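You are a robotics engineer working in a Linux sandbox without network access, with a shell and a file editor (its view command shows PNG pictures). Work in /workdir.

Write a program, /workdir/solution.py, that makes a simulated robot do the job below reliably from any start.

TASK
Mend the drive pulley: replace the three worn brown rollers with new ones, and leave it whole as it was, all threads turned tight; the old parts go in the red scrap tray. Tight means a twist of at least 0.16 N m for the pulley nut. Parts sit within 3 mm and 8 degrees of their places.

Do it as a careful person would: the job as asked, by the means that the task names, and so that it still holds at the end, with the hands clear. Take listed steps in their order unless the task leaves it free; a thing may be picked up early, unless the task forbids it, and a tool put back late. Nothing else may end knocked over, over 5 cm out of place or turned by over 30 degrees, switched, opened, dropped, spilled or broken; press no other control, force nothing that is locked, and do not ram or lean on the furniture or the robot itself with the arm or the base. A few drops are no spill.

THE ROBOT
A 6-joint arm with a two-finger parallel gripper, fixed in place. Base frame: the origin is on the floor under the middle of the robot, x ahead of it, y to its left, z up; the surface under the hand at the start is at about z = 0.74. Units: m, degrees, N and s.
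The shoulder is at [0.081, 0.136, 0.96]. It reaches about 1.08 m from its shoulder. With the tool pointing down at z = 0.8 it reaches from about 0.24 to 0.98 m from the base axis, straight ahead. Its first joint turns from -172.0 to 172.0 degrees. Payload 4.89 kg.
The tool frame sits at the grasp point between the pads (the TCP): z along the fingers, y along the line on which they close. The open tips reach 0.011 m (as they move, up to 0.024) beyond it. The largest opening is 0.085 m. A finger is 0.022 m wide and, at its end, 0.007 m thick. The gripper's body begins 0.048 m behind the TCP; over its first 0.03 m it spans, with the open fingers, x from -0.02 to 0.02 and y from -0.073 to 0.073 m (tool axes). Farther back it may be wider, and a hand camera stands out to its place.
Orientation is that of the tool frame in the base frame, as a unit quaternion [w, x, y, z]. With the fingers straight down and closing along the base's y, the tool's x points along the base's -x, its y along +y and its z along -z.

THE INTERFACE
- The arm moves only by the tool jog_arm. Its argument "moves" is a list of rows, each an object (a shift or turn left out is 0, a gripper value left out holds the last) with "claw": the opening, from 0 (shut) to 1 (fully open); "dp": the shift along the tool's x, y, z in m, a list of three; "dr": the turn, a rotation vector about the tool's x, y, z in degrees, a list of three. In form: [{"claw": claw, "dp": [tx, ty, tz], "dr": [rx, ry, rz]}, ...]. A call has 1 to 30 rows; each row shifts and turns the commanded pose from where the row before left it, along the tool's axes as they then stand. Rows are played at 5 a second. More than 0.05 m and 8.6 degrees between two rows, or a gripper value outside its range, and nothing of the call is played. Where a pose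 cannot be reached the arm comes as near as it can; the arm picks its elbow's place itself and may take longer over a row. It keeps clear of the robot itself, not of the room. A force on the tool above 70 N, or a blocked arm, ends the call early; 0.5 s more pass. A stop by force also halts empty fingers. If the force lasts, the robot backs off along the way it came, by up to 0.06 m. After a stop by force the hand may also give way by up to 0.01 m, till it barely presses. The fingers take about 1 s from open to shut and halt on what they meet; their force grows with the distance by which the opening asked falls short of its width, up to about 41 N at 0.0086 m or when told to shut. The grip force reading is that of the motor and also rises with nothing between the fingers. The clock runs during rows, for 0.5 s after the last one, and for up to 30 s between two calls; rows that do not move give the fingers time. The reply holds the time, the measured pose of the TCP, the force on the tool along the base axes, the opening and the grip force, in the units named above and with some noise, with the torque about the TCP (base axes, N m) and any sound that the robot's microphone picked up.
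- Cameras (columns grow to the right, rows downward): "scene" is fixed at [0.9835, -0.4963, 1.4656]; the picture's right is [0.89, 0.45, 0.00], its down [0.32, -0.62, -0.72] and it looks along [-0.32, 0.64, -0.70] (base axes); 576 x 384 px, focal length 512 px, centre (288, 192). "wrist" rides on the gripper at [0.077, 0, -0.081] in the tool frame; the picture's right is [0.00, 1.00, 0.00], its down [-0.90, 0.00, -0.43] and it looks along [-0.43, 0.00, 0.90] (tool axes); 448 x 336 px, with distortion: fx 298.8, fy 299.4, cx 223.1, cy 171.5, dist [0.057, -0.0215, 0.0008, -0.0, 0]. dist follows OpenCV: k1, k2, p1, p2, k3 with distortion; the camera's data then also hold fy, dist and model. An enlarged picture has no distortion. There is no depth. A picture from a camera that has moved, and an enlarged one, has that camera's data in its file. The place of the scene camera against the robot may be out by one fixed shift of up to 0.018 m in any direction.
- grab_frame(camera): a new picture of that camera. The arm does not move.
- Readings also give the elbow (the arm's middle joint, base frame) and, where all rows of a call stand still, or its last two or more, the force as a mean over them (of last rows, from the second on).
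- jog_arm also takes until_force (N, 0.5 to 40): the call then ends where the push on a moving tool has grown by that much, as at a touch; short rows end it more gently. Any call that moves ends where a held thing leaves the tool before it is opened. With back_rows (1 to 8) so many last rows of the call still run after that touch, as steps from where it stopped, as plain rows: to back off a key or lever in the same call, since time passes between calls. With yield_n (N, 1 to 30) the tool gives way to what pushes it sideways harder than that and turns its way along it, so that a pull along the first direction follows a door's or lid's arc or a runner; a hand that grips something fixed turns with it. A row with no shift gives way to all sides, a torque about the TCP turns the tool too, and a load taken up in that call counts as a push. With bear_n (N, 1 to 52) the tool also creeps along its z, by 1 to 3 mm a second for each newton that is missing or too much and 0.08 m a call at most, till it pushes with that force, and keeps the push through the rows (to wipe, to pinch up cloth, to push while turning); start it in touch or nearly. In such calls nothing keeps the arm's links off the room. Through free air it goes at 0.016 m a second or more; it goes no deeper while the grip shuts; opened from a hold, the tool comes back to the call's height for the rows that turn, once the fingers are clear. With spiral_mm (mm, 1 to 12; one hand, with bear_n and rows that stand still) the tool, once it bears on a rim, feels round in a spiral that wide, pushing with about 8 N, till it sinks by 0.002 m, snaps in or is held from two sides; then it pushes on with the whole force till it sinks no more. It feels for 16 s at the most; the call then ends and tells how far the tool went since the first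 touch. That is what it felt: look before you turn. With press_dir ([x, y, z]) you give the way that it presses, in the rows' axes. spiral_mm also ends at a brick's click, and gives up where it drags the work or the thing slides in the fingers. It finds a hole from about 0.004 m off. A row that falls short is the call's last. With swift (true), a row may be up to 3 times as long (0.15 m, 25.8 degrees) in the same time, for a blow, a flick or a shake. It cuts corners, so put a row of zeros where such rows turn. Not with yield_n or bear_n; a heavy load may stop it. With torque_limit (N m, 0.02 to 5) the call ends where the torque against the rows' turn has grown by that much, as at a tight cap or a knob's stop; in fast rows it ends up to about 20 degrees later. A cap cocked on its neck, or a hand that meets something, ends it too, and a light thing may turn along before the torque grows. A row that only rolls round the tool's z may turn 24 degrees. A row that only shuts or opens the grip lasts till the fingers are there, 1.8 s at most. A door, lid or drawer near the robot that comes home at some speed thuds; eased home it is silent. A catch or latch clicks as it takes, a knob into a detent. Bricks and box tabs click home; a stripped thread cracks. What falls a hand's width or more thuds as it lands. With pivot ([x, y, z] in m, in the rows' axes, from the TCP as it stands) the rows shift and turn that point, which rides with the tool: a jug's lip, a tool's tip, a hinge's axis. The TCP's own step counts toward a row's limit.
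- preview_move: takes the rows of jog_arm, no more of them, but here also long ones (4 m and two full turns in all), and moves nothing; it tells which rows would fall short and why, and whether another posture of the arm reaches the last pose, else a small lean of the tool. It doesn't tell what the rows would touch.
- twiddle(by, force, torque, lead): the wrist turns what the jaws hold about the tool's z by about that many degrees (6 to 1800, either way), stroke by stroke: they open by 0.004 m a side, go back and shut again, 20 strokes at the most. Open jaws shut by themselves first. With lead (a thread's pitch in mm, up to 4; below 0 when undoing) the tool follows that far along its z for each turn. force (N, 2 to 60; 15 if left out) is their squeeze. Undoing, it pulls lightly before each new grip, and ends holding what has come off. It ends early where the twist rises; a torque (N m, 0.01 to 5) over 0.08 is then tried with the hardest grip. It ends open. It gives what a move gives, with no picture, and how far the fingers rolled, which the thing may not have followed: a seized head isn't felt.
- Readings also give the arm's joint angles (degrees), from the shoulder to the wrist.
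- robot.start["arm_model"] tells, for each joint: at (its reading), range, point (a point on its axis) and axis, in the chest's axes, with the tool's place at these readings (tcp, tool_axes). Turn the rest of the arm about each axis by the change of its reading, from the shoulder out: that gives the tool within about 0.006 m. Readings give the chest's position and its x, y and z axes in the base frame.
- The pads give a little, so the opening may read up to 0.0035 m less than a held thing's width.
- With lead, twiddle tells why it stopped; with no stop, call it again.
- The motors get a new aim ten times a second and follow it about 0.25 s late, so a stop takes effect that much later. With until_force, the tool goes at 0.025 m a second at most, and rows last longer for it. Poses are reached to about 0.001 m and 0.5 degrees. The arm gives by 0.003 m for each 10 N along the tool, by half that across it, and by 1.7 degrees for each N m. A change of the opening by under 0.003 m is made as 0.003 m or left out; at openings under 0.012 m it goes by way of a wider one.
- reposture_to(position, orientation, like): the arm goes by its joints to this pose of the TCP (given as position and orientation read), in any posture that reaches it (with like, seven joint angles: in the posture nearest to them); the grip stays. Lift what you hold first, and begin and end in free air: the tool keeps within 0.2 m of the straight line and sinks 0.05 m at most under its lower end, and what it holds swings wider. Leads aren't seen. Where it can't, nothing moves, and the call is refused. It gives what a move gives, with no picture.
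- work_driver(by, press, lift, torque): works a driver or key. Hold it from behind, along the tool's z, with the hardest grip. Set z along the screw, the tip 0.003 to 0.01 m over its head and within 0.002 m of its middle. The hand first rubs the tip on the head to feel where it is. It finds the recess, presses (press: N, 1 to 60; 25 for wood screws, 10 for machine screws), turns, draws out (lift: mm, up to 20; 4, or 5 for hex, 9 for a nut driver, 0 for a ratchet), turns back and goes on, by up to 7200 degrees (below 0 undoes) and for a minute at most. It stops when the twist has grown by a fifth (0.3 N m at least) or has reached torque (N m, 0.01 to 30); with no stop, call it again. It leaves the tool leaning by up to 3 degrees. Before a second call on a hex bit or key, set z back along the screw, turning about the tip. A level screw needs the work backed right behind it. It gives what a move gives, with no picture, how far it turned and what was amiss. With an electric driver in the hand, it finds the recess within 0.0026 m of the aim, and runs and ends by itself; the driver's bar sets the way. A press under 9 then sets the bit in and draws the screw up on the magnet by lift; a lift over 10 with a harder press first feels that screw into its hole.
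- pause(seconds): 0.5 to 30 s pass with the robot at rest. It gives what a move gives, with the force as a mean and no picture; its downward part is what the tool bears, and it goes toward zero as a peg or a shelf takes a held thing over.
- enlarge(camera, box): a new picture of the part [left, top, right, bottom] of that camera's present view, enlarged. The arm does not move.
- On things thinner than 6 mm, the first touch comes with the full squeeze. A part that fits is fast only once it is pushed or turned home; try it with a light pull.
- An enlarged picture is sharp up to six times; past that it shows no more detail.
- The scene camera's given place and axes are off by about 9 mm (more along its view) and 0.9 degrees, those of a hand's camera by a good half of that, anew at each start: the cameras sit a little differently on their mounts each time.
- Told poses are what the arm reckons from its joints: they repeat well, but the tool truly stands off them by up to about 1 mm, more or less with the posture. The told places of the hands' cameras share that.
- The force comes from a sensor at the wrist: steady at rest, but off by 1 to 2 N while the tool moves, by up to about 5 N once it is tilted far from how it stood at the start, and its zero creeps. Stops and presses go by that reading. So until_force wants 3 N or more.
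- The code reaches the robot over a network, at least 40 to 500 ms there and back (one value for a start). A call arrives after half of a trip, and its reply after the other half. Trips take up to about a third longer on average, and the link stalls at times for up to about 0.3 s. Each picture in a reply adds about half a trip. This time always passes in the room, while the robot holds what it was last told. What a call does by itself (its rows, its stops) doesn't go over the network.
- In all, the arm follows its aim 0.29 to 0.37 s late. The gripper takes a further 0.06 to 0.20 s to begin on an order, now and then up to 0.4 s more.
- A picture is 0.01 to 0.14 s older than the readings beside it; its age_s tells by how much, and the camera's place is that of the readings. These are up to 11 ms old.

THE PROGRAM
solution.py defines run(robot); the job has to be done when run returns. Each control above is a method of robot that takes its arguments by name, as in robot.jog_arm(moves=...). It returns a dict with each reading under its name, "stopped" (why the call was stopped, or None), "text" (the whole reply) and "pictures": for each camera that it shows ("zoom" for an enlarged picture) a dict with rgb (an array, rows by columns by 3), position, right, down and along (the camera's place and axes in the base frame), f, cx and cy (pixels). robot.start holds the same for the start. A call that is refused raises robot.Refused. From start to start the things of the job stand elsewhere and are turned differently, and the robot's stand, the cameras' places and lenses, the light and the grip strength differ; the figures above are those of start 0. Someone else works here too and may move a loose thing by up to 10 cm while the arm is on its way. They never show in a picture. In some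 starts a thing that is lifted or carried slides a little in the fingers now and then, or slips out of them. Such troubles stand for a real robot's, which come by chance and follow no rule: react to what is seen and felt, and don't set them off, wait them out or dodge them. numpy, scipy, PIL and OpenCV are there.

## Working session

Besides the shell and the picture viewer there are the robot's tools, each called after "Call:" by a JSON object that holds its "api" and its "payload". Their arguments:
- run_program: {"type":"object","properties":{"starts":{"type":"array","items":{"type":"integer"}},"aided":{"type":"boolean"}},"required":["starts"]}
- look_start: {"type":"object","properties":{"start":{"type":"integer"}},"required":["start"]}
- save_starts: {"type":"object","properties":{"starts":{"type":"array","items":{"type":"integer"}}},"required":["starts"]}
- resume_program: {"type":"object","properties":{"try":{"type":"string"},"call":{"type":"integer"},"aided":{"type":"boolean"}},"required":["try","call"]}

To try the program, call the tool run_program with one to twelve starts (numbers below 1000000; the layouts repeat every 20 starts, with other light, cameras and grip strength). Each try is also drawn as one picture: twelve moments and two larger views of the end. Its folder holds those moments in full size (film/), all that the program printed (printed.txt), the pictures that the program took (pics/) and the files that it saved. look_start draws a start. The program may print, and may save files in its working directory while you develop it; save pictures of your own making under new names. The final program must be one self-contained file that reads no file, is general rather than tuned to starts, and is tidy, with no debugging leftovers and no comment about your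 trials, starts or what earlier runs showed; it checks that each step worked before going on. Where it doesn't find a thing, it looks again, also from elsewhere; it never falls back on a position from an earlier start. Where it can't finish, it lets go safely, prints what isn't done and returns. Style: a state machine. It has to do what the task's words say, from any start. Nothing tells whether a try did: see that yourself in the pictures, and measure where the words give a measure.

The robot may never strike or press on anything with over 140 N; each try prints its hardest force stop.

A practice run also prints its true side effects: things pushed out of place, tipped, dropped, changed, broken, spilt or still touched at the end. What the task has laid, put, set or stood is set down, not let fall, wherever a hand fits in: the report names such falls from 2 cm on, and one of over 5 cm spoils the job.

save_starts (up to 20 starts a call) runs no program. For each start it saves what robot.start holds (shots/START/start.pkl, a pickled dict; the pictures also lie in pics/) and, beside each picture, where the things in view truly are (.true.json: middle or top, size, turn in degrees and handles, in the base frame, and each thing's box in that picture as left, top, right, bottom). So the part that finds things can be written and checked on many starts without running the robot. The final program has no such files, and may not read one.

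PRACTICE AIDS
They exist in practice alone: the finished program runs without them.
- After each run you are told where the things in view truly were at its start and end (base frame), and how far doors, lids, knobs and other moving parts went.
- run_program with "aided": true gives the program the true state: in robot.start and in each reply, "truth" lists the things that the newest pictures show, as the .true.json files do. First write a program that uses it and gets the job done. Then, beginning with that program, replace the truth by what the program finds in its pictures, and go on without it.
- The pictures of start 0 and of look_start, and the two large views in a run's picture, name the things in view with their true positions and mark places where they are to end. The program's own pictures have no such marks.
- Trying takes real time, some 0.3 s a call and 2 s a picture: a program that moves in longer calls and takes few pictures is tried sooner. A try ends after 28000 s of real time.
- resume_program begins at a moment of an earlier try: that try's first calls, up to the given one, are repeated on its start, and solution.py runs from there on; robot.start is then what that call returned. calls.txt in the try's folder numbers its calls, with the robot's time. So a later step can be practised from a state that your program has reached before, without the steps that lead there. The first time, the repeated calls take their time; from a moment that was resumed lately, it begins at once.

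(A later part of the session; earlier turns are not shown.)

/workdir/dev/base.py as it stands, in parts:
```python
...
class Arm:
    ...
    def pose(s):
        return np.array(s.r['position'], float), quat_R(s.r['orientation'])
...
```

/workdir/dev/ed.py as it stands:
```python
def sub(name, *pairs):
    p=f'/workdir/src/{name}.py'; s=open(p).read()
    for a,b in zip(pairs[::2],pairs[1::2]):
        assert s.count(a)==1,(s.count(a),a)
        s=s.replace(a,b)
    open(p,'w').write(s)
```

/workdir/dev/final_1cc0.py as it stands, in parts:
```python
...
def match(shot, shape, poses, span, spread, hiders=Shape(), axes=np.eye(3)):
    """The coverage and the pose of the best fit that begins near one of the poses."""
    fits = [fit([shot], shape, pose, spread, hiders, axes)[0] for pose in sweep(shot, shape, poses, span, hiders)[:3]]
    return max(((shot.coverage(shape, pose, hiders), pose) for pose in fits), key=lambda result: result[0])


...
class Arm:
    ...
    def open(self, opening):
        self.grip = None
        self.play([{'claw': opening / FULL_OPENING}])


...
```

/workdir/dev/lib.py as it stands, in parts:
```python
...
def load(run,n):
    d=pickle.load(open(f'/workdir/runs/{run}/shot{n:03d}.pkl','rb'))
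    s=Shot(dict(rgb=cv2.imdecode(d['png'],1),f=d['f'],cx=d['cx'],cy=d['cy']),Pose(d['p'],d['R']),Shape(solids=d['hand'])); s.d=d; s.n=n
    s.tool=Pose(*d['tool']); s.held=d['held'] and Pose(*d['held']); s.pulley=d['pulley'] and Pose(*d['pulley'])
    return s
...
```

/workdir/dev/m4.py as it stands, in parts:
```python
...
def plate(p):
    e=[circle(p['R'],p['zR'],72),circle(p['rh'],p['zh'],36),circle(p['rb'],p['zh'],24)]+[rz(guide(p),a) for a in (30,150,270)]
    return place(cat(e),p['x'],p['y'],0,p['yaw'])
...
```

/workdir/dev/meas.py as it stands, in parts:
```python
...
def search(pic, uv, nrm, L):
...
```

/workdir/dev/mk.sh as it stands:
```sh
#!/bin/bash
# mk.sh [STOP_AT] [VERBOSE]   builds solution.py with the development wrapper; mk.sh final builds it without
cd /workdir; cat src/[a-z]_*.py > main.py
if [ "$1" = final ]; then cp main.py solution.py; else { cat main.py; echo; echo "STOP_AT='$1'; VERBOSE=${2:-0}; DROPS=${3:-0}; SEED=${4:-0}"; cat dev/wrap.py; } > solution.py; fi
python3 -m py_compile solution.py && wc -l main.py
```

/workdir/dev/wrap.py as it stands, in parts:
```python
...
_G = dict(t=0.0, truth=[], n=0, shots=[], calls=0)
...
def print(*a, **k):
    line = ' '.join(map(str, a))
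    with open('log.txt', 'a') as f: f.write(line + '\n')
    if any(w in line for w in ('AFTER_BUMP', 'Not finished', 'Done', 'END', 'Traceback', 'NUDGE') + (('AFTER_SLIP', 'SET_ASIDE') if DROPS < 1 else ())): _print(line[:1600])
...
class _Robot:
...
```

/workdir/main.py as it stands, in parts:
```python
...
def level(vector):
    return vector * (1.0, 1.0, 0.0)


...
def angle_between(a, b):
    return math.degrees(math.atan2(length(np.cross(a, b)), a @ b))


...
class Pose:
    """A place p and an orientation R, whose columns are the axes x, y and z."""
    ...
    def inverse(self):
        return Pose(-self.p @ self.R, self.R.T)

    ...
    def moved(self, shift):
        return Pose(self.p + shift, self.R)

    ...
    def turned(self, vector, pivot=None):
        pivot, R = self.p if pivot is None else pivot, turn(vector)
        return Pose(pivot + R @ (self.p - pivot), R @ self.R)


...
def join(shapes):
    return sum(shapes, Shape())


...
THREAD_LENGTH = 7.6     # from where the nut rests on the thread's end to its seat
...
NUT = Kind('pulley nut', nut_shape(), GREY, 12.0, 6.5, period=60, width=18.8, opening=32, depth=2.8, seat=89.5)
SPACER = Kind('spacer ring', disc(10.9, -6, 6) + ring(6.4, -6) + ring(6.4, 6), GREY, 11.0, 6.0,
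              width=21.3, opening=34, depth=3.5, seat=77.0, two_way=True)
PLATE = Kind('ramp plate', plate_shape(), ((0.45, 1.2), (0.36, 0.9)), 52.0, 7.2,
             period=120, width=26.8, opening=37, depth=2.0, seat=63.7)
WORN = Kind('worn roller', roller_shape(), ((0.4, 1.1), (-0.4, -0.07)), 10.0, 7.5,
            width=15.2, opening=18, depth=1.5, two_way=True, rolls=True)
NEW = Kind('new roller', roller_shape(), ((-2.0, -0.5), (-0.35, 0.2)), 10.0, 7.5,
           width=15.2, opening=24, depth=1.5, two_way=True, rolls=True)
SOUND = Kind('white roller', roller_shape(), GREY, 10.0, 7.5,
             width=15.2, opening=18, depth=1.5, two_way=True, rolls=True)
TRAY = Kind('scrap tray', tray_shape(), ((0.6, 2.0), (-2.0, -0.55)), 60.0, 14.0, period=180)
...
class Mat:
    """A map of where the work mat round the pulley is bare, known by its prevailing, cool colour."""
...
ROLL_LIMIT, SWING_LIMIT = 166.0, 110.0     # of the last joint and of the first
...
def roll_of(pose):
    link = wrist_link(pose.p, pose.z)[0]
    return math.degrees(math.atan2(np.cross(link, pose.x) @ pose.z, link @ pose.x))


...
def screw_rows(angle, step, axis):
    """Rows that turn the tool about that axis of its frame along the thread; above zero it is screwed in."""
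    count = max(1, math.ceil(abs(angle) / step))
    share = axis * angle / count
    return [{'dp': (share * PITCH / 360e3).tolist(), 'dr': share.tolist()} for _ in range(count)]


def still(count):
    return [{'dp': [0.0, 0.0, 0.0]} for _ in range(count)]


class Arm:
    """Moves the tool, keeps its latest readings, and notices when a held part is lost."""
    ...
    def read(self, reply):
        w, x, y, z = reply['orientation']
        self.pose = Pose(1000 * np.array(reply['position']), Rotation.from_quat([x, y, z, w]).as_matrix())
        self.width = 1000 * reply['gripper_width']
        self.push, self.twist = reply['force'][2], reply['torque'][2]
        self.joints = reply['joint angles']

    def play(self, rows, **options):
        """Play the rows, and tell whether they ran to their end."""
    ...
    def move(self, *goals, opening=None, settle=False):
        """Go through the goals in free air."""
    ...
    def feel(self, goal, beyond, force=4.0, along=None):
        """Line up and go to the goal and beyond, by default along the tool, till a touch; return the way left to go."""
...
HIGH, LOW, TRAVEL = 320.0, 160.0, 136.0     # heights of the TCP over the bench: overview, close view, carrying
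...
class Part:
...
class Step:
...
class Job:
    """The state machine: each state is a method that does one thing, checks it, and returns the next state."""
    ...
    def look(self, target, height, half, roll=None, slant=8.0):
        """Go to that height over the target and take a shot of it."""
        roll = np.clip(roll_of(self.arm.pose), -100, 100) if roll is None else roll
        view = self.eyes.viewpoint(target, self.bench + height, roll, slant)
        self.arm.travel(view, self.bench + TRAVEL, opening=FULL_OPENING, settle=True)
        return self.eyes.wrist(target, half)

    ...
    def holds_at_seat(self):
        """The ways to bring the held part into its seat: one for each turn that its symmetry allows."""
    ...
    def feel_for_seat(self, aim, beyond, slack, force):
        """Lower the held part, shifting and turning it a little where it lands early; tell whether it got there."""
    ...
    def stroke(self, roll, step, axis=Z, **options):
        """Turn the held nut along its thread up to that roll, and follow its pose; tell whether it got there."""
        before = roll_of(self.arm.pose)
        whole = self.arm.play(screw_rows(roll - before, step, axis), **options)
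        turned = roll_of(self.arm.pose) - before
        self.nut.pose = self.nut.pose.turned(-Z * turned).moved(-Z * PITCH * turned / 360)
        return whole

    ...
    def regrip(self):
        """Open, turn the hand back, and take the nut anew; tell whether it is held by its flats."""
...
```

```bash
cd /workdir && awk '/ALIGN pulley nut/{f=1} f' runs/026_start106/log.txt | grep -v "^    s" | head -34 | cut -c1-130; echo ------; awk '/ALIGN pulley nut/{f=1} f' runs/035_start216/log.txt | head -40 | cut -c1-150; diff <(awk '/def start_nut/,/def screw_on/' runs/026_start106/solution.py) <(awk '/def start_nut/,/def screw_on/' solution.py)
```

```text
612s c360 ALIGN pulley nut to the pulley w 18.9 z 872.5 roll -111 F -0.4 T 0.05
612s c361 START_NUT pulley nut to the pulley w 18.9 z 872.5 roll -111 F -0.4 T 0.05
      c362 t616.2 jog10 p[645.1 -519.8 860.0] j7 -111.9 F[-0.6 0.4 0.7] Tz 0.04 w 18.9 stopped in row 10: the force on the tool ch
    feel left -1.3 off[-0.2 -0.5 -1.3] F 0.7
      c363 t617.1 jog1 p[645.0 -519.8 860.0] j7 -111.9 F[-0.5 0.8 3.0] Tz 0.03 w 18.9 
      c364 t623.8 jog30 p[643.4 -520.0 859.6] j7 125.9 F[-2.6 -0.3 1.8] Tz 0.02 w 18.9 
      c365 t625.5 jog5 p[643.7 -519.4 859.6] j7 165.7 F[-3.3 2.0 3.1] Tz 0.02 w 18.9 
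      c366 t626.7 jog2 p[644.4 -520.0 861.3] j7 165.7 F[0.0 0.7 -0.4] Tz -0.01 w 18.9 
      c367 t627.8 jog2 p[644.5 -520.0 863.0] j7 165.7 F[-0.6 1.1 -0.8] Tz 0.0 w 18.9 
      c368 t632.8 jog21 p[644.8 -519.4 872.7] j7 -111.3 F[0.1 1.1 -0.2] Tz 0.01 w 18.9 
      c369 t635.4 jog10 p[645.2 -519.2 860.1] j7 -111.7 F[-0.3 0.6 0.9] Tz 0.01 w 18.9 stopped in row 10: the force on the tool ch
    feel left -1.2 off[-0.1 0.1 -1.2] F 0.9
      c370 t636.4 jog1 p[645.2 -519.2 860.1] j7 -111.7 F[-0.3 0.8 2.7] Tz 0.01 w 18.9 
      c371 t643.1 jog30 p[645.2 -520.1 860.1] j7 125.9 F[-0.3 0.1 2.6] Tz 0.0 w 18.9 
      c372 t644.8 jog5 p[644.5 -519.3 860.1] j7 165.5 F[-0.7 0.5 2.1] Tz 0.02 w 18.9 
      c373 t645.9 jog2 p[644.5 -519.4 860.9] j7 165.4 F[-0.4 0.3 -0.8] Tz 0.02 w 18.9 
      c374 t647.1 jog2 p[644.4 -519.4 863.0] j7 165.3 F[0.0 0.4 -0.8] Tz 0.0 w 18.9 
      c375 t652.0 jog21 p[645.0 -519.9 873.5] j7 -111.3 F[-0.3 0.8 -0.2] Tz 0.01 w 18.9 
      c376 t654.7 jog10 p[645.4 -518.8 860.2] j7 -111.6 F[-0.2 0.8 1.0] Tz 0.02 w 18.9 stopped in row 10: the force on the tool ch
    feel left -1.1 off[0.1 0.5 -1.1] F 1.0
      c377 t655.6 jog1 p[645.4 -518.8 860.2] j7 -111.6 F[-0.2 1.0 2.7] Tz 0.02 w 18.9 
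      c378 t662.4 jog30 p[644.0 -519.7 860.1] j7 126.0 F[-0.2 0.5 2.3] Tz 0.01 w 18.9 
      c379 t664.1 jog5 p[644.3 -519.3 860.1] j7 165.9 F[-0.3 0.4 2.6] Tz 0.0 w 18.9 
      c380 t665.2 jog2 p[644.3 -519.2 860.9] j7 165.7 F[-0.2 0.9 -0.1] Tz 0.0 w 18.9 
      c381 t666.4 jog2 p[644.4 -519.2 863.1] j7 165.7 F[-0.5 0.6 -0.7] Tz 0.0 w 18.9 
      c382 t671.4 jog21 p[644.7 -519.6 873.0] j7 -111.6 F[0.0 1.1 -0.3] Tz 0.0 w 18.9 
671s c382 SET_ASIDE pulley nut to the pulley w 18.9 z 873.0 roll -112 F -0.3 T 0.0
671s c382 CARRY pulley nut to the pulley w 18.9 z 873.0 roll -112 F -0.3 T 0.0
      c383 t672.3 jog1 p[644.6 -519.6 878.2] j7 -111.6 F[-0.6 1.1 -0.6] Tz -0.01 w 18.9 
      c384 t676.5 jog17 p[687.3 -408.6 798.5] j7 16.3 F[-1.0 0.5 0.4] Tz 0.0 w 18.9 
676s c384 SET_DOWN pulley nut to the pulley w 18.9 z 798.5 roll 16 F 0.4 T 0.0
      c385 t678.0 jog4 p[686.9 -410.0 787.5] j7 16.5 F[0.0 1.3 0.2] Tz 0.04 w 18.9 
      c386 t681.5 jog14 p[687.8 -408.9 766.0] j7 16.8 F[-0.3 1.3 0.7] Tz 0.03 w 18.9 stopped in row 14: the force on the tool chan
    feel left -4.9 off[0.4 0.5 -4.9] F 0.7
------
714s c349 ALIGN pulley nut to the pulley w 18.9 z 869.8 roll -119 F 0.0 T 0.01
    s350 pulley nut cov 0.98 at[495.0 -470.1 848.6] d[0.1 0.4 -0.0] yaw -150.2 axis[0.00 -0.00 1.00] err[-0.0 0.9 -1.4] yaw 90 tilt 1
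    s350 pulley nut cov 0.98 at[495.1 -470.0 848.5] d[-0.1 0.0 -0.1] yaw -150.2 axis[-0.00 -0.01 1.00] err[0.1 1.0 -1.5] yaw 90 tilt 1
    s350 pulley nut cov 0.96 at[496.1 -468.6 846.3] d[0.0 0.0 0.7] yaw -150.3 axis[-0.02 -0.04 1.00] err[1.1 2.4 -3.7] yaw 90 tilt 1
    s350 pulley nut cov 0.96 at[496.3 -468.3 845.8] d[-0.9 -1.7 3.2] yaw -150.5 axis[-0.02 -0.04 1.00] err[1.3 2.7 -4.2] yaw 90 tilt 1
714s c350 START_NUT pulley nut to the pulley w 18.9 z 869.8 roll -119 F 0.0 T 0.01
      c351 t717.7 jog10 p[495.4 -470.2 859.8] j7 -119.3 F[-0.5 0.7 0.4] Tz 0.02 w 18.9 stopped in row 8: the force on the tool changed by as much as w
    feel left 1.3 off[0.1 -0.2 1.3] F 0.4
      c352 t718.8 jog1 p[495.5 -470.0 859.5] j7 -119.3 F[0.0 1.0 2.4] Tz 0.02 w 18.9 
      c353 t725.8 jog30 p[493.9 -470.4 858.4] j7 117.8 F[-1.2 0.1 0.5] Tz 0.0 w 18.9 
      c354 t728.0 jog6 p[494.4 -469.6 858.3] j7 165.1 F[-4.4 3.2 0.6] Tz 0.0 w 18.9 
      c355 t729.5 jog2 p[495.1 -470.7 860.9] j7 165.5 F[-0.3 -0.3 -0.3] Tz 0.0 w 18.9 
      c356 t734.8 jog22 p[494.8 -470.2 870.8] j7 -118.7 F[-0.3 -0.4 0.3] Tz 0.02 w 18.9 
      c357 t737.6 jog10 p[495.6 -469.4 857.3] j7 -118.8 F[0.1 -0.3 0.0] Tz 0.02 w 18.9 stopped in row 9: the force on the tool changed by as much as w
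    feel left -1.2 off[0.3 0.6 -1.2] F 0.0
      c358 t738.7 jog1 p[495.6 -469.4 857.3] j7 -118.8 F[0.0 2.8 2.8] Tz 0.01 w 18.9 
      c359 t745.7 jog30 p[494.0 -470.2 856.6] j7 117.6 F[-3.8 0.9 0.6] Tz 0.05 w 18.9 
      c360 t747.8 jog6 p[494.5 -469.7 856.1] j7 165.5 F[-4.4 -0.5 0.4] Tz 0.02 w 18.9 
      c361 t749.1 jog2 p[494.5 -469.7 856.1] j7 165.5 F[-3.6 -1.3 -4.2] Tz 0.01 w 18.9 
      c362 t750.3 jog1 p[494.5 -469.7 856.1] j7 165.5 F[-4.5 -0.3 0.6] Tz 0.0 w 18.9 
      c363 t752.1 jog1 p[494.5 -469.7 856.1] j7 165.7 F[-0.4 -0.6 0.5] Tz 0.0 w 32.0 
      c364 t755.9 jog14 p[495.3 -470.3 857.4] j7 -135.7 F[-0.4 -0.8 -0.1] Tz 0.0 w 32.0 
      c365 t757.6 jog1 p[494.8 -470.3 857.3] j7 -135.6 F[-2.9 -0.3 -0.2] Tz 0.01 w 19.2 
758s c365 SCREW_ON pulley nut to the pulley w 19.2 z 857.3 roll -136 F -0.2 T 0.01
      c366 t761.5 jog14 p[495.2 -470.2 856.2] j7 166.4 F[0.6 0.1 0.1] Tz 0.04 w 18.9 
      c367 t763.1 jog1 p[495.3 -470.1 856.2] j7 166.3 F[0.4 -0.1 -0.1] Tz 0.0 w 32.0 
      c368 t766.8 jog14 p[495.6 -470.3 856.4] j7 -133.4 F[-0.1 -0.2 0.0] Tz -0.01 w 32.0 
      c369 t768.3 jog1 p[495.0 -470.1 856.4] j7 -133.2 F[-3.0 0.7 0.2] Tz 0.01 w 18.9 
768s c369 SCREW_ON pulley nut to the pulley w 18.9 z 856.4 roll -133 F 0.2 T 0.01
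      c370 t772.0 jog14 p[495.2 -470.5 855.7] j7 165.9 F[-4.6 1.4 2.6] Tz 0.02 w 18.9 
      c371 t774.0 jog1 p[495.1 -470.5 855.7] j7 165.9 F[-0.7 -0.2 0.2] Tz 0.0 w 32.0 
      c372 t777.8 jog14 p[495.6 -470.8 855.1] j7 -134.0 F[-0.5 -0.4 0.5] Tz -0.01 w 32.0 
      c373 t779.5 jog1 p[495.0 -470.5 854.9] j7 -133.8 F[-2.9 0.0 0.9] Tz -0.01 w 18.9 
780s c373 SCREW_ON pulley nut to the pulley w 18.9 z 854.9 roll -134 F 0.9 T -0.01
      c374 t783.4 jog14 p[495.5 -470.6 853.9] j7 166.2 F[-0.6 -0.7 0.4] Tz 0.02 w 18.9 
      c375 t784.7 jog1 p[495.5 -470.6 853.9] j7 166.2 F[-0.5 -0.3 0.5] Tz 0.0 w 32.0 
      c376 t788.5 jog14 p[495.6 -470.8 853.9] j7 -134.2 F[-0.2 -1.1 0.1] Tz 0.01 w 32.0 
      c377 t790.0 jog1 p[495.0 -470.6 854.0] j7 -134.0 F[-3.2 0.5 0.1] Tz 0.0 w 18.9 
790s c377 SCREW_ON pulley nut to the pulley w 18.9 z 854.0 roll -134 F 0.1 T 0.0
      c378 t793.7 jog14 p[495.5 -470.4 852.8] j7 166.3 F[-0.7 0.0 2.9] Tz 0.02 w 18.9 
```

```bash
cd /workdir && cat > dev/probe.py <<'EOF'


def run(robot):
    arm = Arm(robot)
    def show(tag, pic=True):
        r = robot.pause(seconds=0.5); arm.read(r)
        s = f"{tag}: p {arm.pose.p.round(1)} z {arm.pose.z.round(3)} roll {roll_of(arm.pose):.0f} F {r['force']} T {r['torque']} w {arm.width:.1f}"
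        if pic:
            t = robot.grab_frame(camera='wrist').get('truth') or []
            s += ' ' + '; '.join(f"{q['name'][:6]} {q['centre']} {q['yaw']} {q['tilt']}" for q in t if q['name'] in ('pulley nut', 'spacer ring'))
        print(s)
    arm.grip = arm.width
    show('rest')
    arm.play([{'dp': [0, 0, 0.001]}]); show('pressed')
    for k in range(5):
        arm.play(screw_rows(min(60, 166 - roll_of(arm.pose)), 8, Z)); show('turned')
    for k in range(3):
        arm.play([{'dp': [0, 0, -0.002]}] + still(1)); show('pulled')
EOF
cat main.py dev/probe.py > solution.py
```

```text
(no output)
```

Call:
{"api": "resume_program", "payload": {"try": "042_start62707", "call": 280, "aided": true}}

```text
start 62707: the program ran to its end; ended at 599 s after 29 calls; force stops 0; side effects: vr nut is still touched; picture: runs/043_start62707/film.png
truly, at the start (base frame, m): new blue roller middle [0.539, -0.28, 0.756], turned 176.0 degrees; new blue roller middle [0.536, -0.323, 0.756], turned 176.0 degrees; new blue roller middle [0.533, -0.367, 0.756], turned 176.0 degrees; ramp plate middle [0.545, -0.52, 0.804], turned -90.0 degrees; spacer ring middle [0.545, -0.52, 0.817], turned -90.0 degrees; pulley nut middle [0.545, -0.52, 0.829], turned -90.0 degrees; worn brown roller middle [0.518, -0.504, 0.786], turned 150.0 degrees; red scrap tray top [0.499, -0.714, 0.744], turned -97.0 degrees
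truly, at the end (base frame, m): ramp plate middle [0.544, -0.52, 0.804], turned -90.0 degrees; spacer ring middle [0.545, -0.52, 0.817], turned -90.0 degrees; pulley nut middle [0.544, -0.522, 0.845], turned 166.0 degrees; worn brown roller middle [0.517, -0.716, 0.754], turned -90.0 degrees; worn brown roller middle [0.487, -0.683, 0.754], turned -60.0 degrees; worn brown roller middle [0.519, -0.685, 0.754], turned 150.0 degrees; red scrap tray top [0.499, -0.714, 0.744], turned -97.0 degrees; red scrap tray middle [0.499, -0.714, 0.754], turned -97.0 degrees; roller board middle [0.626, -0.329, 0.745], turned -94.0 degrees; brass thumb nut middle [0.628, -0.197, 0.764], turned -90.0 degrees; yellow air inlet middle [0.721, -0.19, 0.766], turned -90.0 degrees; nut board middle [0.673, -0.146, 0.748], turned -90.0 degrees; pressure gauge middle [0.721, -0.13, 0.77], turned -90.0 degrees
rest: p [ 544.3 -521.6  858.9] z [-0.009 -0.024 -1.   ] roll -118 F [0.3, 1.4, 1.4] T [0.12, -0.13, 0.0] w 18.7 spacer [0.545, -0.52, 0.817] -90.0 0; pulley [0.544, -0.522, 0.84] 91.0 1
pressed: p [ 544.4 -521.4  858.6] z [-0.009 -0.024 -1.   ] roll -118 F [0.0, 0.7, 2.5] T [0.12, -0.13, 0.0] w 18.7 spacer [0.545, -0.52, 0.817] -90.0 0; pulley [0.544, -0.521, 0.84] 91.0 1
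turned: p [ 544.7 -521.5  858.4] z [-0.014 -0.02  -1.   ] roll -58 F [1.7, 1.0, 3.5] T [0.24, -0.12, -0.01] w 18.7 spacer [0.545, -0.52, 0.817] -90.0 0; pulley [0.544, -0.521, 0.84] 30.0 1
turned: p [ 544.3 -521.2  858.2] z [-0.005 -0.018 -1.   ] roll 2 F [2.0, 2.0, 3.1] T [0.19, -0.05, 0.01] w 18.7 spacer [0.545, -0.52, 0.817] -90.0 0; pulley [0.544, -0.521, 0.839] -29.0 1
turned: p [ 544.7 -521.3  858.1] z [-0.007 -0.02  -1.   ] roll 62 F [-0.7, 3.6, 3.3] T [0.16, -0.19, 0.02] w 18.7 spacer [0.545, -0.52, 0.817] -90.0 0; pulley [0.545, -0.521, 0.839] -90.0 1
turned: p [ 544.5 -521.4  858.3] z [-0.006 -0.02  -1.   ] roll 122 F [0.1, 3.2, 3.6] T [0.24, -0.08, 0.01] w 18.7 spacer [0.545, -0.52, 0.817] -90.0 0; pulley [0.545, -0.521, 0.839] -149.0 1
turned: p [ 544.7 -521.3  858.4] z [-0.011 -0.017 -1.   ] roll 166 F [0.2, 3.5, 3.7] T [0.15, -0.12, 0.01] w 18.7 spacer [0.545, -0.52, 0.817] -90.0 0; pulley [0.545, -0.521, 0.84] 166.0 1
pulled: p [ 543.9 -522.1  859.6] z [-0.012 -0.023 -1.   ] roll 166 F [-0.9, -0.3, 0.2] T [0.02, -0.12, 0.0] w 18.7 spacer [0.545, -0.52, 0.817] -90.0 0; pulley [0.544, -0.522, 0.841] 166.0 1
pulled: p [ 543.7 -522.   861.5] z [-0.013 -0.021 -1.   ] roll 166 F [-0.8, -0.2, 0.0] T [0.02, -0.1, 0.0] w 18.7 spacer [0.545, -0.52, 0.817] -90.0 0; pulley [0.544, -0.522, 0.843] 166.0 1
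pulled: p [ 544.  -522.1  863.6] z [-0.012 -0.023 -1.   ] roll 166 F [-0.7, -0.4, 0.2] T [0.06, -0.1, 0.0] w 18.7 spacer [0.545, -0.52, 0.817] -90.0 0; pulley [0.544, -0.522, 0.845] 166.0 1
```

```bash
cd /workdir && dev/mk.sh none 1 0 0; python3 - <<'EOF'
import glob,re
import numpy as np
rows=[]
for f in sorted(glob.glob('/workdir/runs/03*/log.txt')+glob.glob('/workdir/runs/02[89]*/log.txt')):
    L=open(f).read().split('\n')
    for i,l in enumerate(L):
        m=re.search(r' ALIGN (pulley nut|spacer ring|ramp plate)',l)
        if m:
            fits=[]
            for k in L[i+1:i+5]:
                q=re.search(r'cov ([\d.]+) .*err\[([^\]]*)\]',k)
                if q: fits.append((float(q[1]),np.array(q[2].split(),float)))
            if len(fits)==4:
                c,e=fits[0]; ch=0
                for j,(c2,e2) in enumerate(fits[1:]):
                    if c2>c+0.04: c,e,ch=c2,e2,j+1
                left=[re.search(r'left (\S+)',k)[1] for k in L[i+5:i+12] if 'feel left' in k][:1]
                rows.append((m[1],f[14:26],ch,fits[0][0],c,fits[0][1],e,left))
for kind in 'pulley nut','spacer ring','ramp plate':
    R=[r for r in rows if r[0]==kind]
    print(kind,len(R),'first cov min/med',min(r[3] for r in R),np.median([r[3] for r in R]))
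    for r in R:
        if r[2]: print('   ',r[1:])
    print('   lefts',sorted(float(r[7][0]) for r in R if r[7] and r[7][0]!='None'))
EOF
```

```text
1667 main.py
pulley nut 30 first cov min/med 0.85 0.96
    ('028_start719', 2, 0.89, 0.95, array([-0.2, -0.4,  0.7]), array([ 0.7,  1.2, -1.4]), ['-1.7'])
    ('034_start202', 1, 0.87, 0.93, array([-0.3,  0.4, -1.2]), array([-0.9, -0.5, -0.1]), ['0.7'])
    ('035_start217', 1, 0.85, 0.91, array([-1.7, -0.6, -0.8]), array([-1.1,  0.3, -2. ]), ['-1.3'])
   lefts [-1.7, -1.3, -1.0, -0.9, -0.8, -0.7, -0.7, -0.6, -0.6, -0.6, -0.5, -0.5, -0.4, -0.3, -0.2, -0.2, 0.0, -0.0, -0.0, -0.0, 0.1, 0.1, 0.2, 0.2, 0.3, 0.6, 0.7, 1.1, 1.3, 1.5]
spacer ring 30 first cov min/med 0.22 0.94
    ('028_start204', 1, 0.84, 0.93, array([-0.6, -0.6, -0.4]), array([-0.2, -0.6, -1.2]), ['-0.6'])
    ('034_start200', 1, 0.87, 0.97, array([ 0.5,  0.2, -0.4]), array([ 1. ,  0.2, -1.1]), ['-0.9'])
    ('034_start201', 2, 0.93, 1.0, array([ 0.1,  0.2, -1.1]), array([ 0.3, -0.2, -1.6]), ['-0.7'])
    ('034_start202', 2, 0.78, 0.87, array([-0. , -0. , -1.1]), array([ 0.2, -0.5, -1.8]), ['-0.8'])
    ('034_start204', 1, 0.73, 0.87, array([ 0.2, -0.7,  0.1]), array([ 0.6, -1.6, -1.5]), ['-1.2'])
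    ('034_start208', 2, 0.89, 0.95, array([ 0.8,  0.3, -0.6]), array([ 1.2, -0.4, -1.7]), ['-1.5'])
    ('035_start211', 1, 0.92, 0.97, array([-0. , -1. , -0.7]), array([ 0.5, -1.8, -2. ]), ['-1.8'])
    ('035_start215', 2, 0.87, 0.95, array([ 1.2, -0.4, -0.1]), array([ 2. , -0.4, -1.7]), ['-2.0'])
    ('035_start217', 3, 0.22, 0.95, array([ 0.2, -1.5,  2.4]), array([-0.4, -0.9, -2. ]), ['-0.8'])
    ('038_start218', 1, 0.81, 1.0, array([-0.5, -0.8, -0.3]), array([-0.6, -1.8, -1.7]), ['-1.4'])
    ('038_start219', 2, 0.95, 1.0, array([ 0.1,  0.5, -1.2]), array([ 0.4, -0.2, -2.4]), ['-1.3'])
    ('038_start221', 2, 0.88, 0.95, array([ 0.6,  0.9, -0.3]), array([ 1.3, -0.3, -2.1]), ['-2.4'])
   lefts [-2.4, -2.0, -1.8, -1.5, -1.5, -1.4, -1.4, -1.3, -1.2, -1.1, -1.0, -1.0, -0.9, -0.9, -0.8, -0.8, -0.8, -0.7, -0.7, -0.6, -0.6, -0.5, -0.5, -0.5, -0.4, -0.3, -0.3, -0.2, -0.1, 21.5]
ramp plate 32 first cov min/med 0.84 0.93
   lefts [-0.5, -0.4, -0.4, -0.4, -0.3, -0.3, -0.3, -0.3, -0.3, -0.2, -0.2, -0.2, -0.2, -0.1, -0.1, -0.1, -0.1, -0.1, -0.1, -0.1, 0.0, 0.0, 0.0, -0.0, 0.1, 0.1, 0.1, 0.1, 0.4, 0.4, 0.5, 11.0]
```

Call:
{"api": "run_program", "payload": {"starts": [62707], "aided": true}}

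```text
start 62707: the program ran to its end; ended at 666 s after 320 calls; force stops 0; side effects: none; picture: runs/044_start62707/film.png
truly, at the start (base frame, m): new blue roller middle [0.539, -0.28, 0.756], turned 176.0 degrees; new blue roller middle [0.536, -0.323, 0.756], turned 176.0 degrees; new blue roller middle [0.533, -0.367, 0.756], turned 176.0 degrees; ramp plate middle [0.545, -0.52, 0.804], turned -90.0 degrees; spacer ring middle [0.545, -0.52, 0.817], turned -90.0 degrees; pulley nut middle [0.545, -0.52, 0.829], turned -90.0 degrees; worn brown roller middle [0.518, -0.504, 0.786], turned 150.0 degrees; red scrap tray top [0.499, -0.714, 0.744], turned -97.0 degrees
truly, at the end (base frame, m): ramp plate middle [0.544, -0.52, 0.804], turned -90.0 degrees; spacer ring middle [0.544, -0.52, 0.817], turned -90.0 degrees; pulley nut middle [0.545, -0.52, 0.829], turned 70.0 degrees; worn brown roller middle [0.483, -0.716, 0.754], turned -60.0 degrees; worn brown roller middle [0.484, -0.679, 0.754], turned -60.0 degrees; worn brown roller middle [0.52, -0.683, 0.754], turned 120.0 degrees; red scrap tray top [0.499, -0.714, 0.744], turned -97.0 degrees; red scrap tray middle [0.499, -0.714, 0.754], turned -97.0 degrees
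Done: the worn rollers are in the tray, the new ones are in, and the nut has 0.32 N m.
END t 666.0 bench 739.02 calls 320
```

```bash
cd /workdir && awk '/LOCATE pulley nut to the pulley/{f=1} f' runs/044_start62707/log.txt | head -36 | cut -c1-150; grep -E "^END|feel left" runs/044_start62707/log.txt | tr '\n' ';' | cut -c1-1500; echo; grep -h "^END" runs/03[458]*/log.txt | awk '{printf "%s ",$5}'
```

```text
522s c258 LOCATE pulley nut to the pulley w 30.7 z 865.7 roll 2 F 0.0 T 0.0
      c259 t525.5 jog9 p[631.6 -689.8 875.3] j7 1.8 F[-0.4 -0.3 0.7] Tz -0.01 w 85.2 
    s260 pulley nut cov 0.99 at[610.8 -649.7 745.5] d[0.1 0.0 -0.0] yaw 89.2 axis[-0.01 0.01 1.00] err[-0.2 -0.7 -0.5] yaw -30 tilt 0
526s c260 APPROACH pulley nut to the pulley w 85.2 z 875.3 roll 2 F 0.7 T -0.01
      c261 t528.6 jog7 p[610.9 -649.7 796.5] j7 2.4 F[-0.6 -0.3 1.0] Tz 0.02 w 31.9 
    joint at[610.6 -649.9 744.6] yaw 90.2 axis[-0.03 0.01 1.00] err[-0.4 -0.9 -1.4] yaw -30 tilt 0 cov 0.94
    s260 first
529s c262 GRASP pulley nut to the pulley w 31.9 z 796.5 roll 2 F 1.0 T 0.02
      c263 t531.1 jog4 p[611.1 -649.6 781.7] j7 1.0 F[-0.2 -0.4 0.6] Tz -0.01 w 31.9 
      c264 t533.5 jog7 p[610.3 -649.9 765.7] j7 0.9 F[-0.6 -0.2 0.3] Tz 0.0 w 31.9 
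    feel left None off[-0.3 0.0 -0.2] F 0.3
      c265 t535.5 jog1 p[610.3 -649.9 765.9] j7 0.9 F[-0.7 -0.2 0.6] Tz 0.01 w 18.7 
536s c265 CARRY pulley nut to the pulley w 18.7 z 765.9 roll 1 F 0.6 T 0.01
      c266 t537.5 jog5 p[609.8 -650.7 877.1] j7 0.9 F[-0.3 0.0 0.2] Tz 0.01 w 18.7 
      c267 t541.0 jog13 p[544.8 -521.0 868.8] j7 -116.8 F[-1.0 -0.6 0.9] Tz 0.0 w 18.7 
541s c267 ALIGN pulley nut to the pulley w 18.7 z 868.8 roll -117 F 0.9 T 0.0
    s268 pulley nut cov 0.26 at[544.0 -522.2 847.5] d[-0.6 -1.0 -0.0] yaw -151.1 axis[0.00 -0.01 1.00] err[0.0 -1.2 5.5] yaw 89 tilt 1
    s268 pulley nut cov 0.61 at[543.2 -524.6 845.3] d[1.1 1.8 -2.2] yaw -152.3 axis[0.01 0.01 1.00] err[-0.8 -3.6 3.3] yaw 89 tilt 1
    s268 pulley nut cov 0.85 at[543.7 -523.0 842.2] d[0.9 1.3 -2.3] yaw -151.8 axis[0.02 0.02 1.00] err[-0.3 -2.0 0.2] yaw 89 tilt 1
    s268 pulley nut cov 0.85 at[543.8 -522.7 841.9] d[-0.2 -0.5 0.4] yaw -151.6 axis[0.02 0.02 1.00] err[-0.2 -1.7 -0.1] yaw 89 tilt 1
541s c268 START_NUT pulley nut to the pulley w 18.7 z 868.8 roll -117 F 0.9 T 0.0
      c269 t544.4 jog9 p[545.1 -520.2 864.0] j7 -118.3 F[-1.2 -0.9 0.5] Tz 0.02 w 18.7 stopped in row 8: the force on the tool changed by as much as w
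    feel left 1.2 off[-0.1 -0.5 1.2] F 0.5
      c270 t545.6 jog1 p[545.1 -520.2 864.0] j7 -118.3 F[-3.5 -2.2 2.0] Tz 0.03 w 18.7 
      c271 t552.6 jog30 p[544.2 -520.7 863.3] j7 119.2 F[0.8 1.6 0.8] Tz 0.04 w 18.7 
      c272 t554.8 jog6 p[544.5 -520.3 863.2] j7 166.3 F[2.2 -2.6 0.8] Tz 0.02 w 18.7 
      c273 t556.2 jog2 p[544.5 -520.3 863.2] j7 166.4 F[2.8 -4.2 -3.8] Tz 0.01 w 18.7 
      c274 t557.4 jog1 p[544.5 -520.3 863.2] j7 166.4 F[2.1 -3.1 0.4] Tz -0.01 w 18.7 
      c275 t558.9 jog1 p[543.5 -519.6 863.0] j7 165.9 F[-0.6 -0.5 0.5] Tz 0.0 w 31.9 
      c276 t562.7 jog14 p[544.9 -520.8 856.1] j7 -132.4 F[-0.4 -0.5 0.7] Tz 0.02 w 31.9 
      c277 t564.5 jog1 p[544.9 -520.9 856.0] j7 -132.4 F[0.3 -0.8 0.7] Tz 0.01 w 18.7 
564s c277 SCREW_ON pulley nut to the pulley w 18.7 z 856.0 roll -132 F 0.7 T 0.01
      c278 t568.2 jog13 p[545.2 -521.1 855.1] j7 166.2 F[1.6 1.7 0.3] Tz 0.04 w 18.7 
      c279 t569.6 jog1 p[544.9 -521.4 855.1] j7 166.4 F[-0.8 -0.3 0.5] Tz 0.01 w 31.9 
      c280 t573.4 jog14 p[544.9 -521.4 855.1] j7 -134.0 F[-0.6 -0.8 0.9] Tz 0.0 w 31.9 
      c281 t575.0 jog1 p[544.9 -521.4 855.2] j7 -134.1 F[-0.6 -0.7 1.0] Tz 0.02 w 18.7 
    feel left -1.0 off[0.4 -0.3 -1.0] F 0.9;    feel left None off[0.0 0.2 0.3] F 0.4;    feel left -0.2 off[-0.2 0.4 -0.2] F 1.0;    feel left None off[0.4 -0.3 -0.1] F 0.7;    feel left 0.3 off[0.4 -0.1 0.3] F 0.9;    feel left None off[0.2 -0.2 -0.0] F 0.3;    feel left -0.5 off[0.1 -0.2 -0.5] F 0.1;    feel left None off[0.2 -0.3 0.3] F -0.1;    feel left -0.1 off[0.3 -0.1 -0.1] F 1.0;    feel left None off[0.2 0.2 -0.4] F 0.6;    feel left 0.0 off[-0.2 0.2 0.0] F 1.3;    feel left None off[0.1 0.3 0.3] F 0.6;    feel left 0.0 off[0.4 -0.7 0.0] F 0.8;    feel left None off[0.1 -0.4 0.0] F 0.3;    feel left -1.1 off[0.5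 0.2 -1.1] F 0.8;    feel left None off[0.4 -0.5 0.2] F 0.6;    feel left 4.2 off[0.2 -0.0 4.2] F 0.8;    feel left 4.2 off[0.3 0.0 4.2] F 0.7;    feel left 4.5 off[-0.5 -0.9 4.5] F 0.8;    feel left 4.0 off[-0.2 -0.2 4.0] F 1.3;    feel left 4.9 off[0.5 -0.2 4.9] F 1.0;    feel left 3.9 off[0.0 0.1 3.9] F 0.9;    feel left None off[-0.6 0.1 -0.3] F 1.1;    feel left -1.2 off[0.4 0.4 -1.2] F 0.6;    feel left None off[-0.2 0.1 0.1] F 0.6;    feel left -0.3 off[-0.1 -0.1 -0.3] F 0.4;    feel left None off[-0.1 0.0 -0.2] F 0.6;    feel left -1.8 off[0.3 -0.4 -1.8] F 1.1;    feel left None off[-0.3 0.0 -0.2] F 0.3;    feel left 1.2 off[-0.1 -0.5 1.2] F 0.5;    feel left 0.0 off[-0.7 -0.2 0.0] F 0.7;END t 666.0 bench 739.02 calls 320;

740.22 739.42 739.32 739.92 739.82 740.22 740.32 738.62 739.72 740.12 739.92 739.92 738.92 739.52 739.02 740.32 740.22 739.42 739.82 739.22 739.72 740.02 740.12 740.02 739.32 739.82 
```

```bash
cd /workdir/dev && cat > e4.py <<'EOF'
from ed import sub
sub('e_job', '''where it lands early; tell whether it got there."""
        for x, y, spin in (0, 0, 0), (0, 1, 1), (0, -1, -1), (1, 0, 2), (-1, 0, -2), (2, 0, 0), (-2, 0, 0):
            self.idle_push = self.arm.push
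            left = self.arm.feel(aim.moved(0.9 * level(x * aim.x + y * aim.y)).turned(Z * spin), beyond, force, -Z)
            if left is not None and left < slack:
                return True
            self.arm.move(self.arm.pose.moved(Z * 6))
        return False
''', '''where it lands early; return the aim that fits."""
        for x, y, spin in (0, 0, 0), (0, 1, 1), (0, -1, -1), (1, 0, 2), (-1, 0, -2), (2, 0, 0), (-2, 0, 0):
            self.idle_push = self.arm.push
            tool = aim.moved(0.9 * level(x * aim.x + y * aim.y)).turned(Z * spin)
            left = self.arm.feel(tool, beyond, force, -Z)
            if left is not None and left < slack:
                return tool
            self.arm.move(self.arm.pose.moved(Z * 6))
        return None
''')
sub('e_job', '''        aim = self.aim.moved(Z * THREAD_LENGTH)
        for _ in range(3):
            if not self.feel_for_seat(aim, 4, 2.0, 4.0):
                break
            self.nut.pose = Pose(self.nut.seat.p + Z * THREAD_LENGTH, (self.arm.pose * self.held).R)
            self.arm.play([{'dp': [0.0, 0.0, 0.001]}])
            self.stroke(ROLL_LIMIT, 8, -self.held.z, pivot=(self.held.p / 1000).tolist(), torque_limit=0.15)
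''', '''        aim, slack = self.aim.moved(Z * THREAD_LENGTH), 2.0
        for _ in range(2):
            tool = self.feel_for_seat(aim, 6, slack, 4.0)
            if not tool:
                break
            slack = self.arm.pose.p[2] - aim.p[2] - 1.5     # if it does not take, it has been lying on the shaft's tip
            pivot = self.held.p + (aim.p - tool.p) @ tool.R
            self.nut.pose = Pose(self.nut.seat.p + Z * THREAD_LENGTH, (self.arm.pose * self.held).R)
            self.arm.play([{'dp': [0.0, 0.0, 0.001]}])
            self.stroke(ROLL_LIMIT, 8, -self.held.z, pivot=(pivot / 1000).tolist(), torque_limit=0.15)
''')
EOF
python3 e4.py && cat > resnut.py <<'EOF'
def run(robot):
    r = _Robot(robot); _G['rng'] = np.random.default_rng(SEED)
    d = _pickle.load(open(RESUME, 'rb'))
    r.start = dict(robot.start, pictures=robot.grab_frame(camera='wrist')['pictures'])
    job = Job(r); _G['job'] = job
    kinds = {k.name: k for k in (NUT, SPACER, PLATE, WORN, NEW, SOUND, TRAY)}
    job.pulley = Pose(*d['pulley']); job.bench = job.pulley.p[2]
    job.eyes.fix = (Pose(*d['tool']) * job.eyes.mount).inverse() * Pose(d['p'], d['R'])
    job.parts = [Part(kinds[n], q and Pose(*q)) for n, q in d['parts']]
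    job.nut, job.spacer, job.plate, job.tray = job.parts[:4]; job.threaded = False
    job.plate.seated = job.spacer.seated = True
    job.nut.seat = job.pulley.moved(Z * NUT.seat); job.nut.spot = np.append(job.nut.pose.p[:2], job.bench)
    job.mat = Mat([job.look(job.pulley.p, HIGH, 300, roll, 15) for roll in (60, -60)], job.pulley.p)
    job.stages = [('x', lambda: None)]
    def go(state, until, off=None):
        while state and state != until:
            try:
                if off is not None and state == job.start_nut:
                    job.held = job.held.moved(np.array(off)); off = None
                    job.aim = min((h.tool for h in job.holds_at_seat()), key=lambda a: angle_between(a.x, job.aim.x))
                state = state()
            except Slipped: state = job.after_slip
            except Bumped: state = job.after_bump
    try:
        for off in OFFS:
            print('TRIAL', off)
            job.steps = [Step(job.nut, 'pulley')]; go(job.locate, job.screw_on, off)
            print('TRIAL over')
            job.steps = [Step(job.nut, 'mat')]; job.regrip(); go(job.unscrew, None)
    except Exception: print(_tb.format_exc()[-1500:] + 'Traceback')
    print('END t', _G['t'], 'calls', _G['calls'])
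EOF
cd .. && dev/mk.sh none 1 0 0 && { echo "RESUME='/workdir/runs/044_start62707/shot260.pkl'; OFFS=[(-1.5,0,2),(1.5,0,2),(0,1.5,2),(0,-1.5,2),(-2.2,0,2.5),(2.2,0,2.5),(-1.5,0,0),(0,0,0)]"; cat dev/resnut.py; } >> solution.py && python3 -m py_compile solution.py; awk 'length>120{print FILENAME": "FNR": "length}' main.py
```

```text
1671 main.py
```

Call:
{"api": "resume_program", "payload": {"try": "044_start62707", "call": 258, "aided": true}}

```text
start 62707: the program ran to its end; ended at 1222 s after 319 calls; force stops 0; side effects: none; picture: runs/045_start62707/film.png
truly, at the start (base frame, m): new blue roller middle [0.539, -0.28, 0.756], turned 176.0 degrees; new blue roller middle [0.536, -0.323, 0.756], turned 176.0 degrees; new blue roller middle [0.533, -0.367, 0.756], turned 176.0 degrees; ramp plate middle [0.545, -0.52, 0.804], turned -90.0 degrees; spacer ring middle [0.545, -0.52, 0.817], turned -90.0 degrees; pulley nut middle [0.545, -0.52, 0.829], turned -90.0 degrees; worn brown roller middle [0.518, -0.504, 0.786], turned 150.0 degrees; red scrap tray top [0.499, -0.714, 0.744], turned -97.0 degrees
truly, at the end (base frame, m): ramp plate middle [0.544, -0.52, 0.804], turned -90.0 degrees; pulley nut middle [0.611, -0.649, 0.746], turned -30.0 degrees; worn brown roller middle [0.483, -0.716, 0.754], turned -60.0 degrees; worn brown roller middle [0.484, -0.679, 0.754], turned -60.0 degrees; worn brown roller middle [0.52, -0.683, 0.754], turned 120.0 degrees; red scrap tray top [0.499, -0.714, 0.744], turned -97.0 degrees; red scrap tray middle [0.499, -0.714, 0.754], turned -97.0 degrees; roller board middle [0.626, -0.329, 0.745], turned -94.0 degrees; drive pulley leaflet middle [1.023, -0.523, 0.873],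 turned -92.0 degrees
END t 1221.8 calls 318
```

```bash
cd /workdir && cat > dev/nut.sh <<'EOF'
awk '/^TRIAL \(/{printf "\n%s: ",$0; on=0; next} /^TRIAL over/{on=0; printf " => threaded"} /START_NUT/{on=1; printf " START"} /SET_ASIDE|AFTER_/{on=0; printf " %s",$3} on&&/feel left/{printf " %s",$3} on&&/jog30/{match($0,/F\[[^]]*\]/); printf " turn%s",substr($0,RSTART,RLENGTH)}' /workdir/runs/$1/log.txt; echo
EOF
bash dev/nut.sh 045_start62707
```

```text
TRIAL (-1.5, 0, 2):  START -1.0 turnF[-0.6 -1.1 0.7] => threaded
TRIAL (1.5, 0, 2):  START -3.6 turnF[1.3 2.5 0.5] => threaded
TRIAL (0, 1.5, 2):  START -0.3 turnF[-1.4 -2.8 0.0] 0.1 -2.7 turnF[-0.4 -0.8 -5.3] => threaded
TRIAL (0, -1.5, 2):  START -2.5 turnF[-0.4 3.5 1.8] => threaded
TRIAL (-2.2, 0, 2.5):  START -0.1 turnF[-3.3 -0.9 3.3] -0.2 0.0 0.0 -0.2 -0.1 0.0 -3.9 turnF[-0.5 -0.9 0.4] => threaded
TRIAL (2.2, 0, 2.5):  START -3.1 turnF[6.2 -0.1 0.1] => threaded
TRIAL (-1.5, 0, 0):  START 2.2 2.3 1.3 turnF[-0.8 -1.7 1.1] 1.5 1.3 1.1 1.3 0.7 1.4 -2.4 turnF[-0.7 0.2 -0.1] => threaded
TRIAL (0, 0, 0):  START -1.0 turnF[-0.6 -1.1 -0.2] => threaded
```

```bash
cd /workdir && dev/mk.sh final && cp -r src src_v045 && cp solution.py dev/final_045.py && md5sum solution.py && tail -5 solution.py
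```

```text
1671 main.py
67f04a02e4a0fea3b3de5fe61b164be9  solution.py
            self.clear_hand()


def run(robot):
    Job(robot).run()
```

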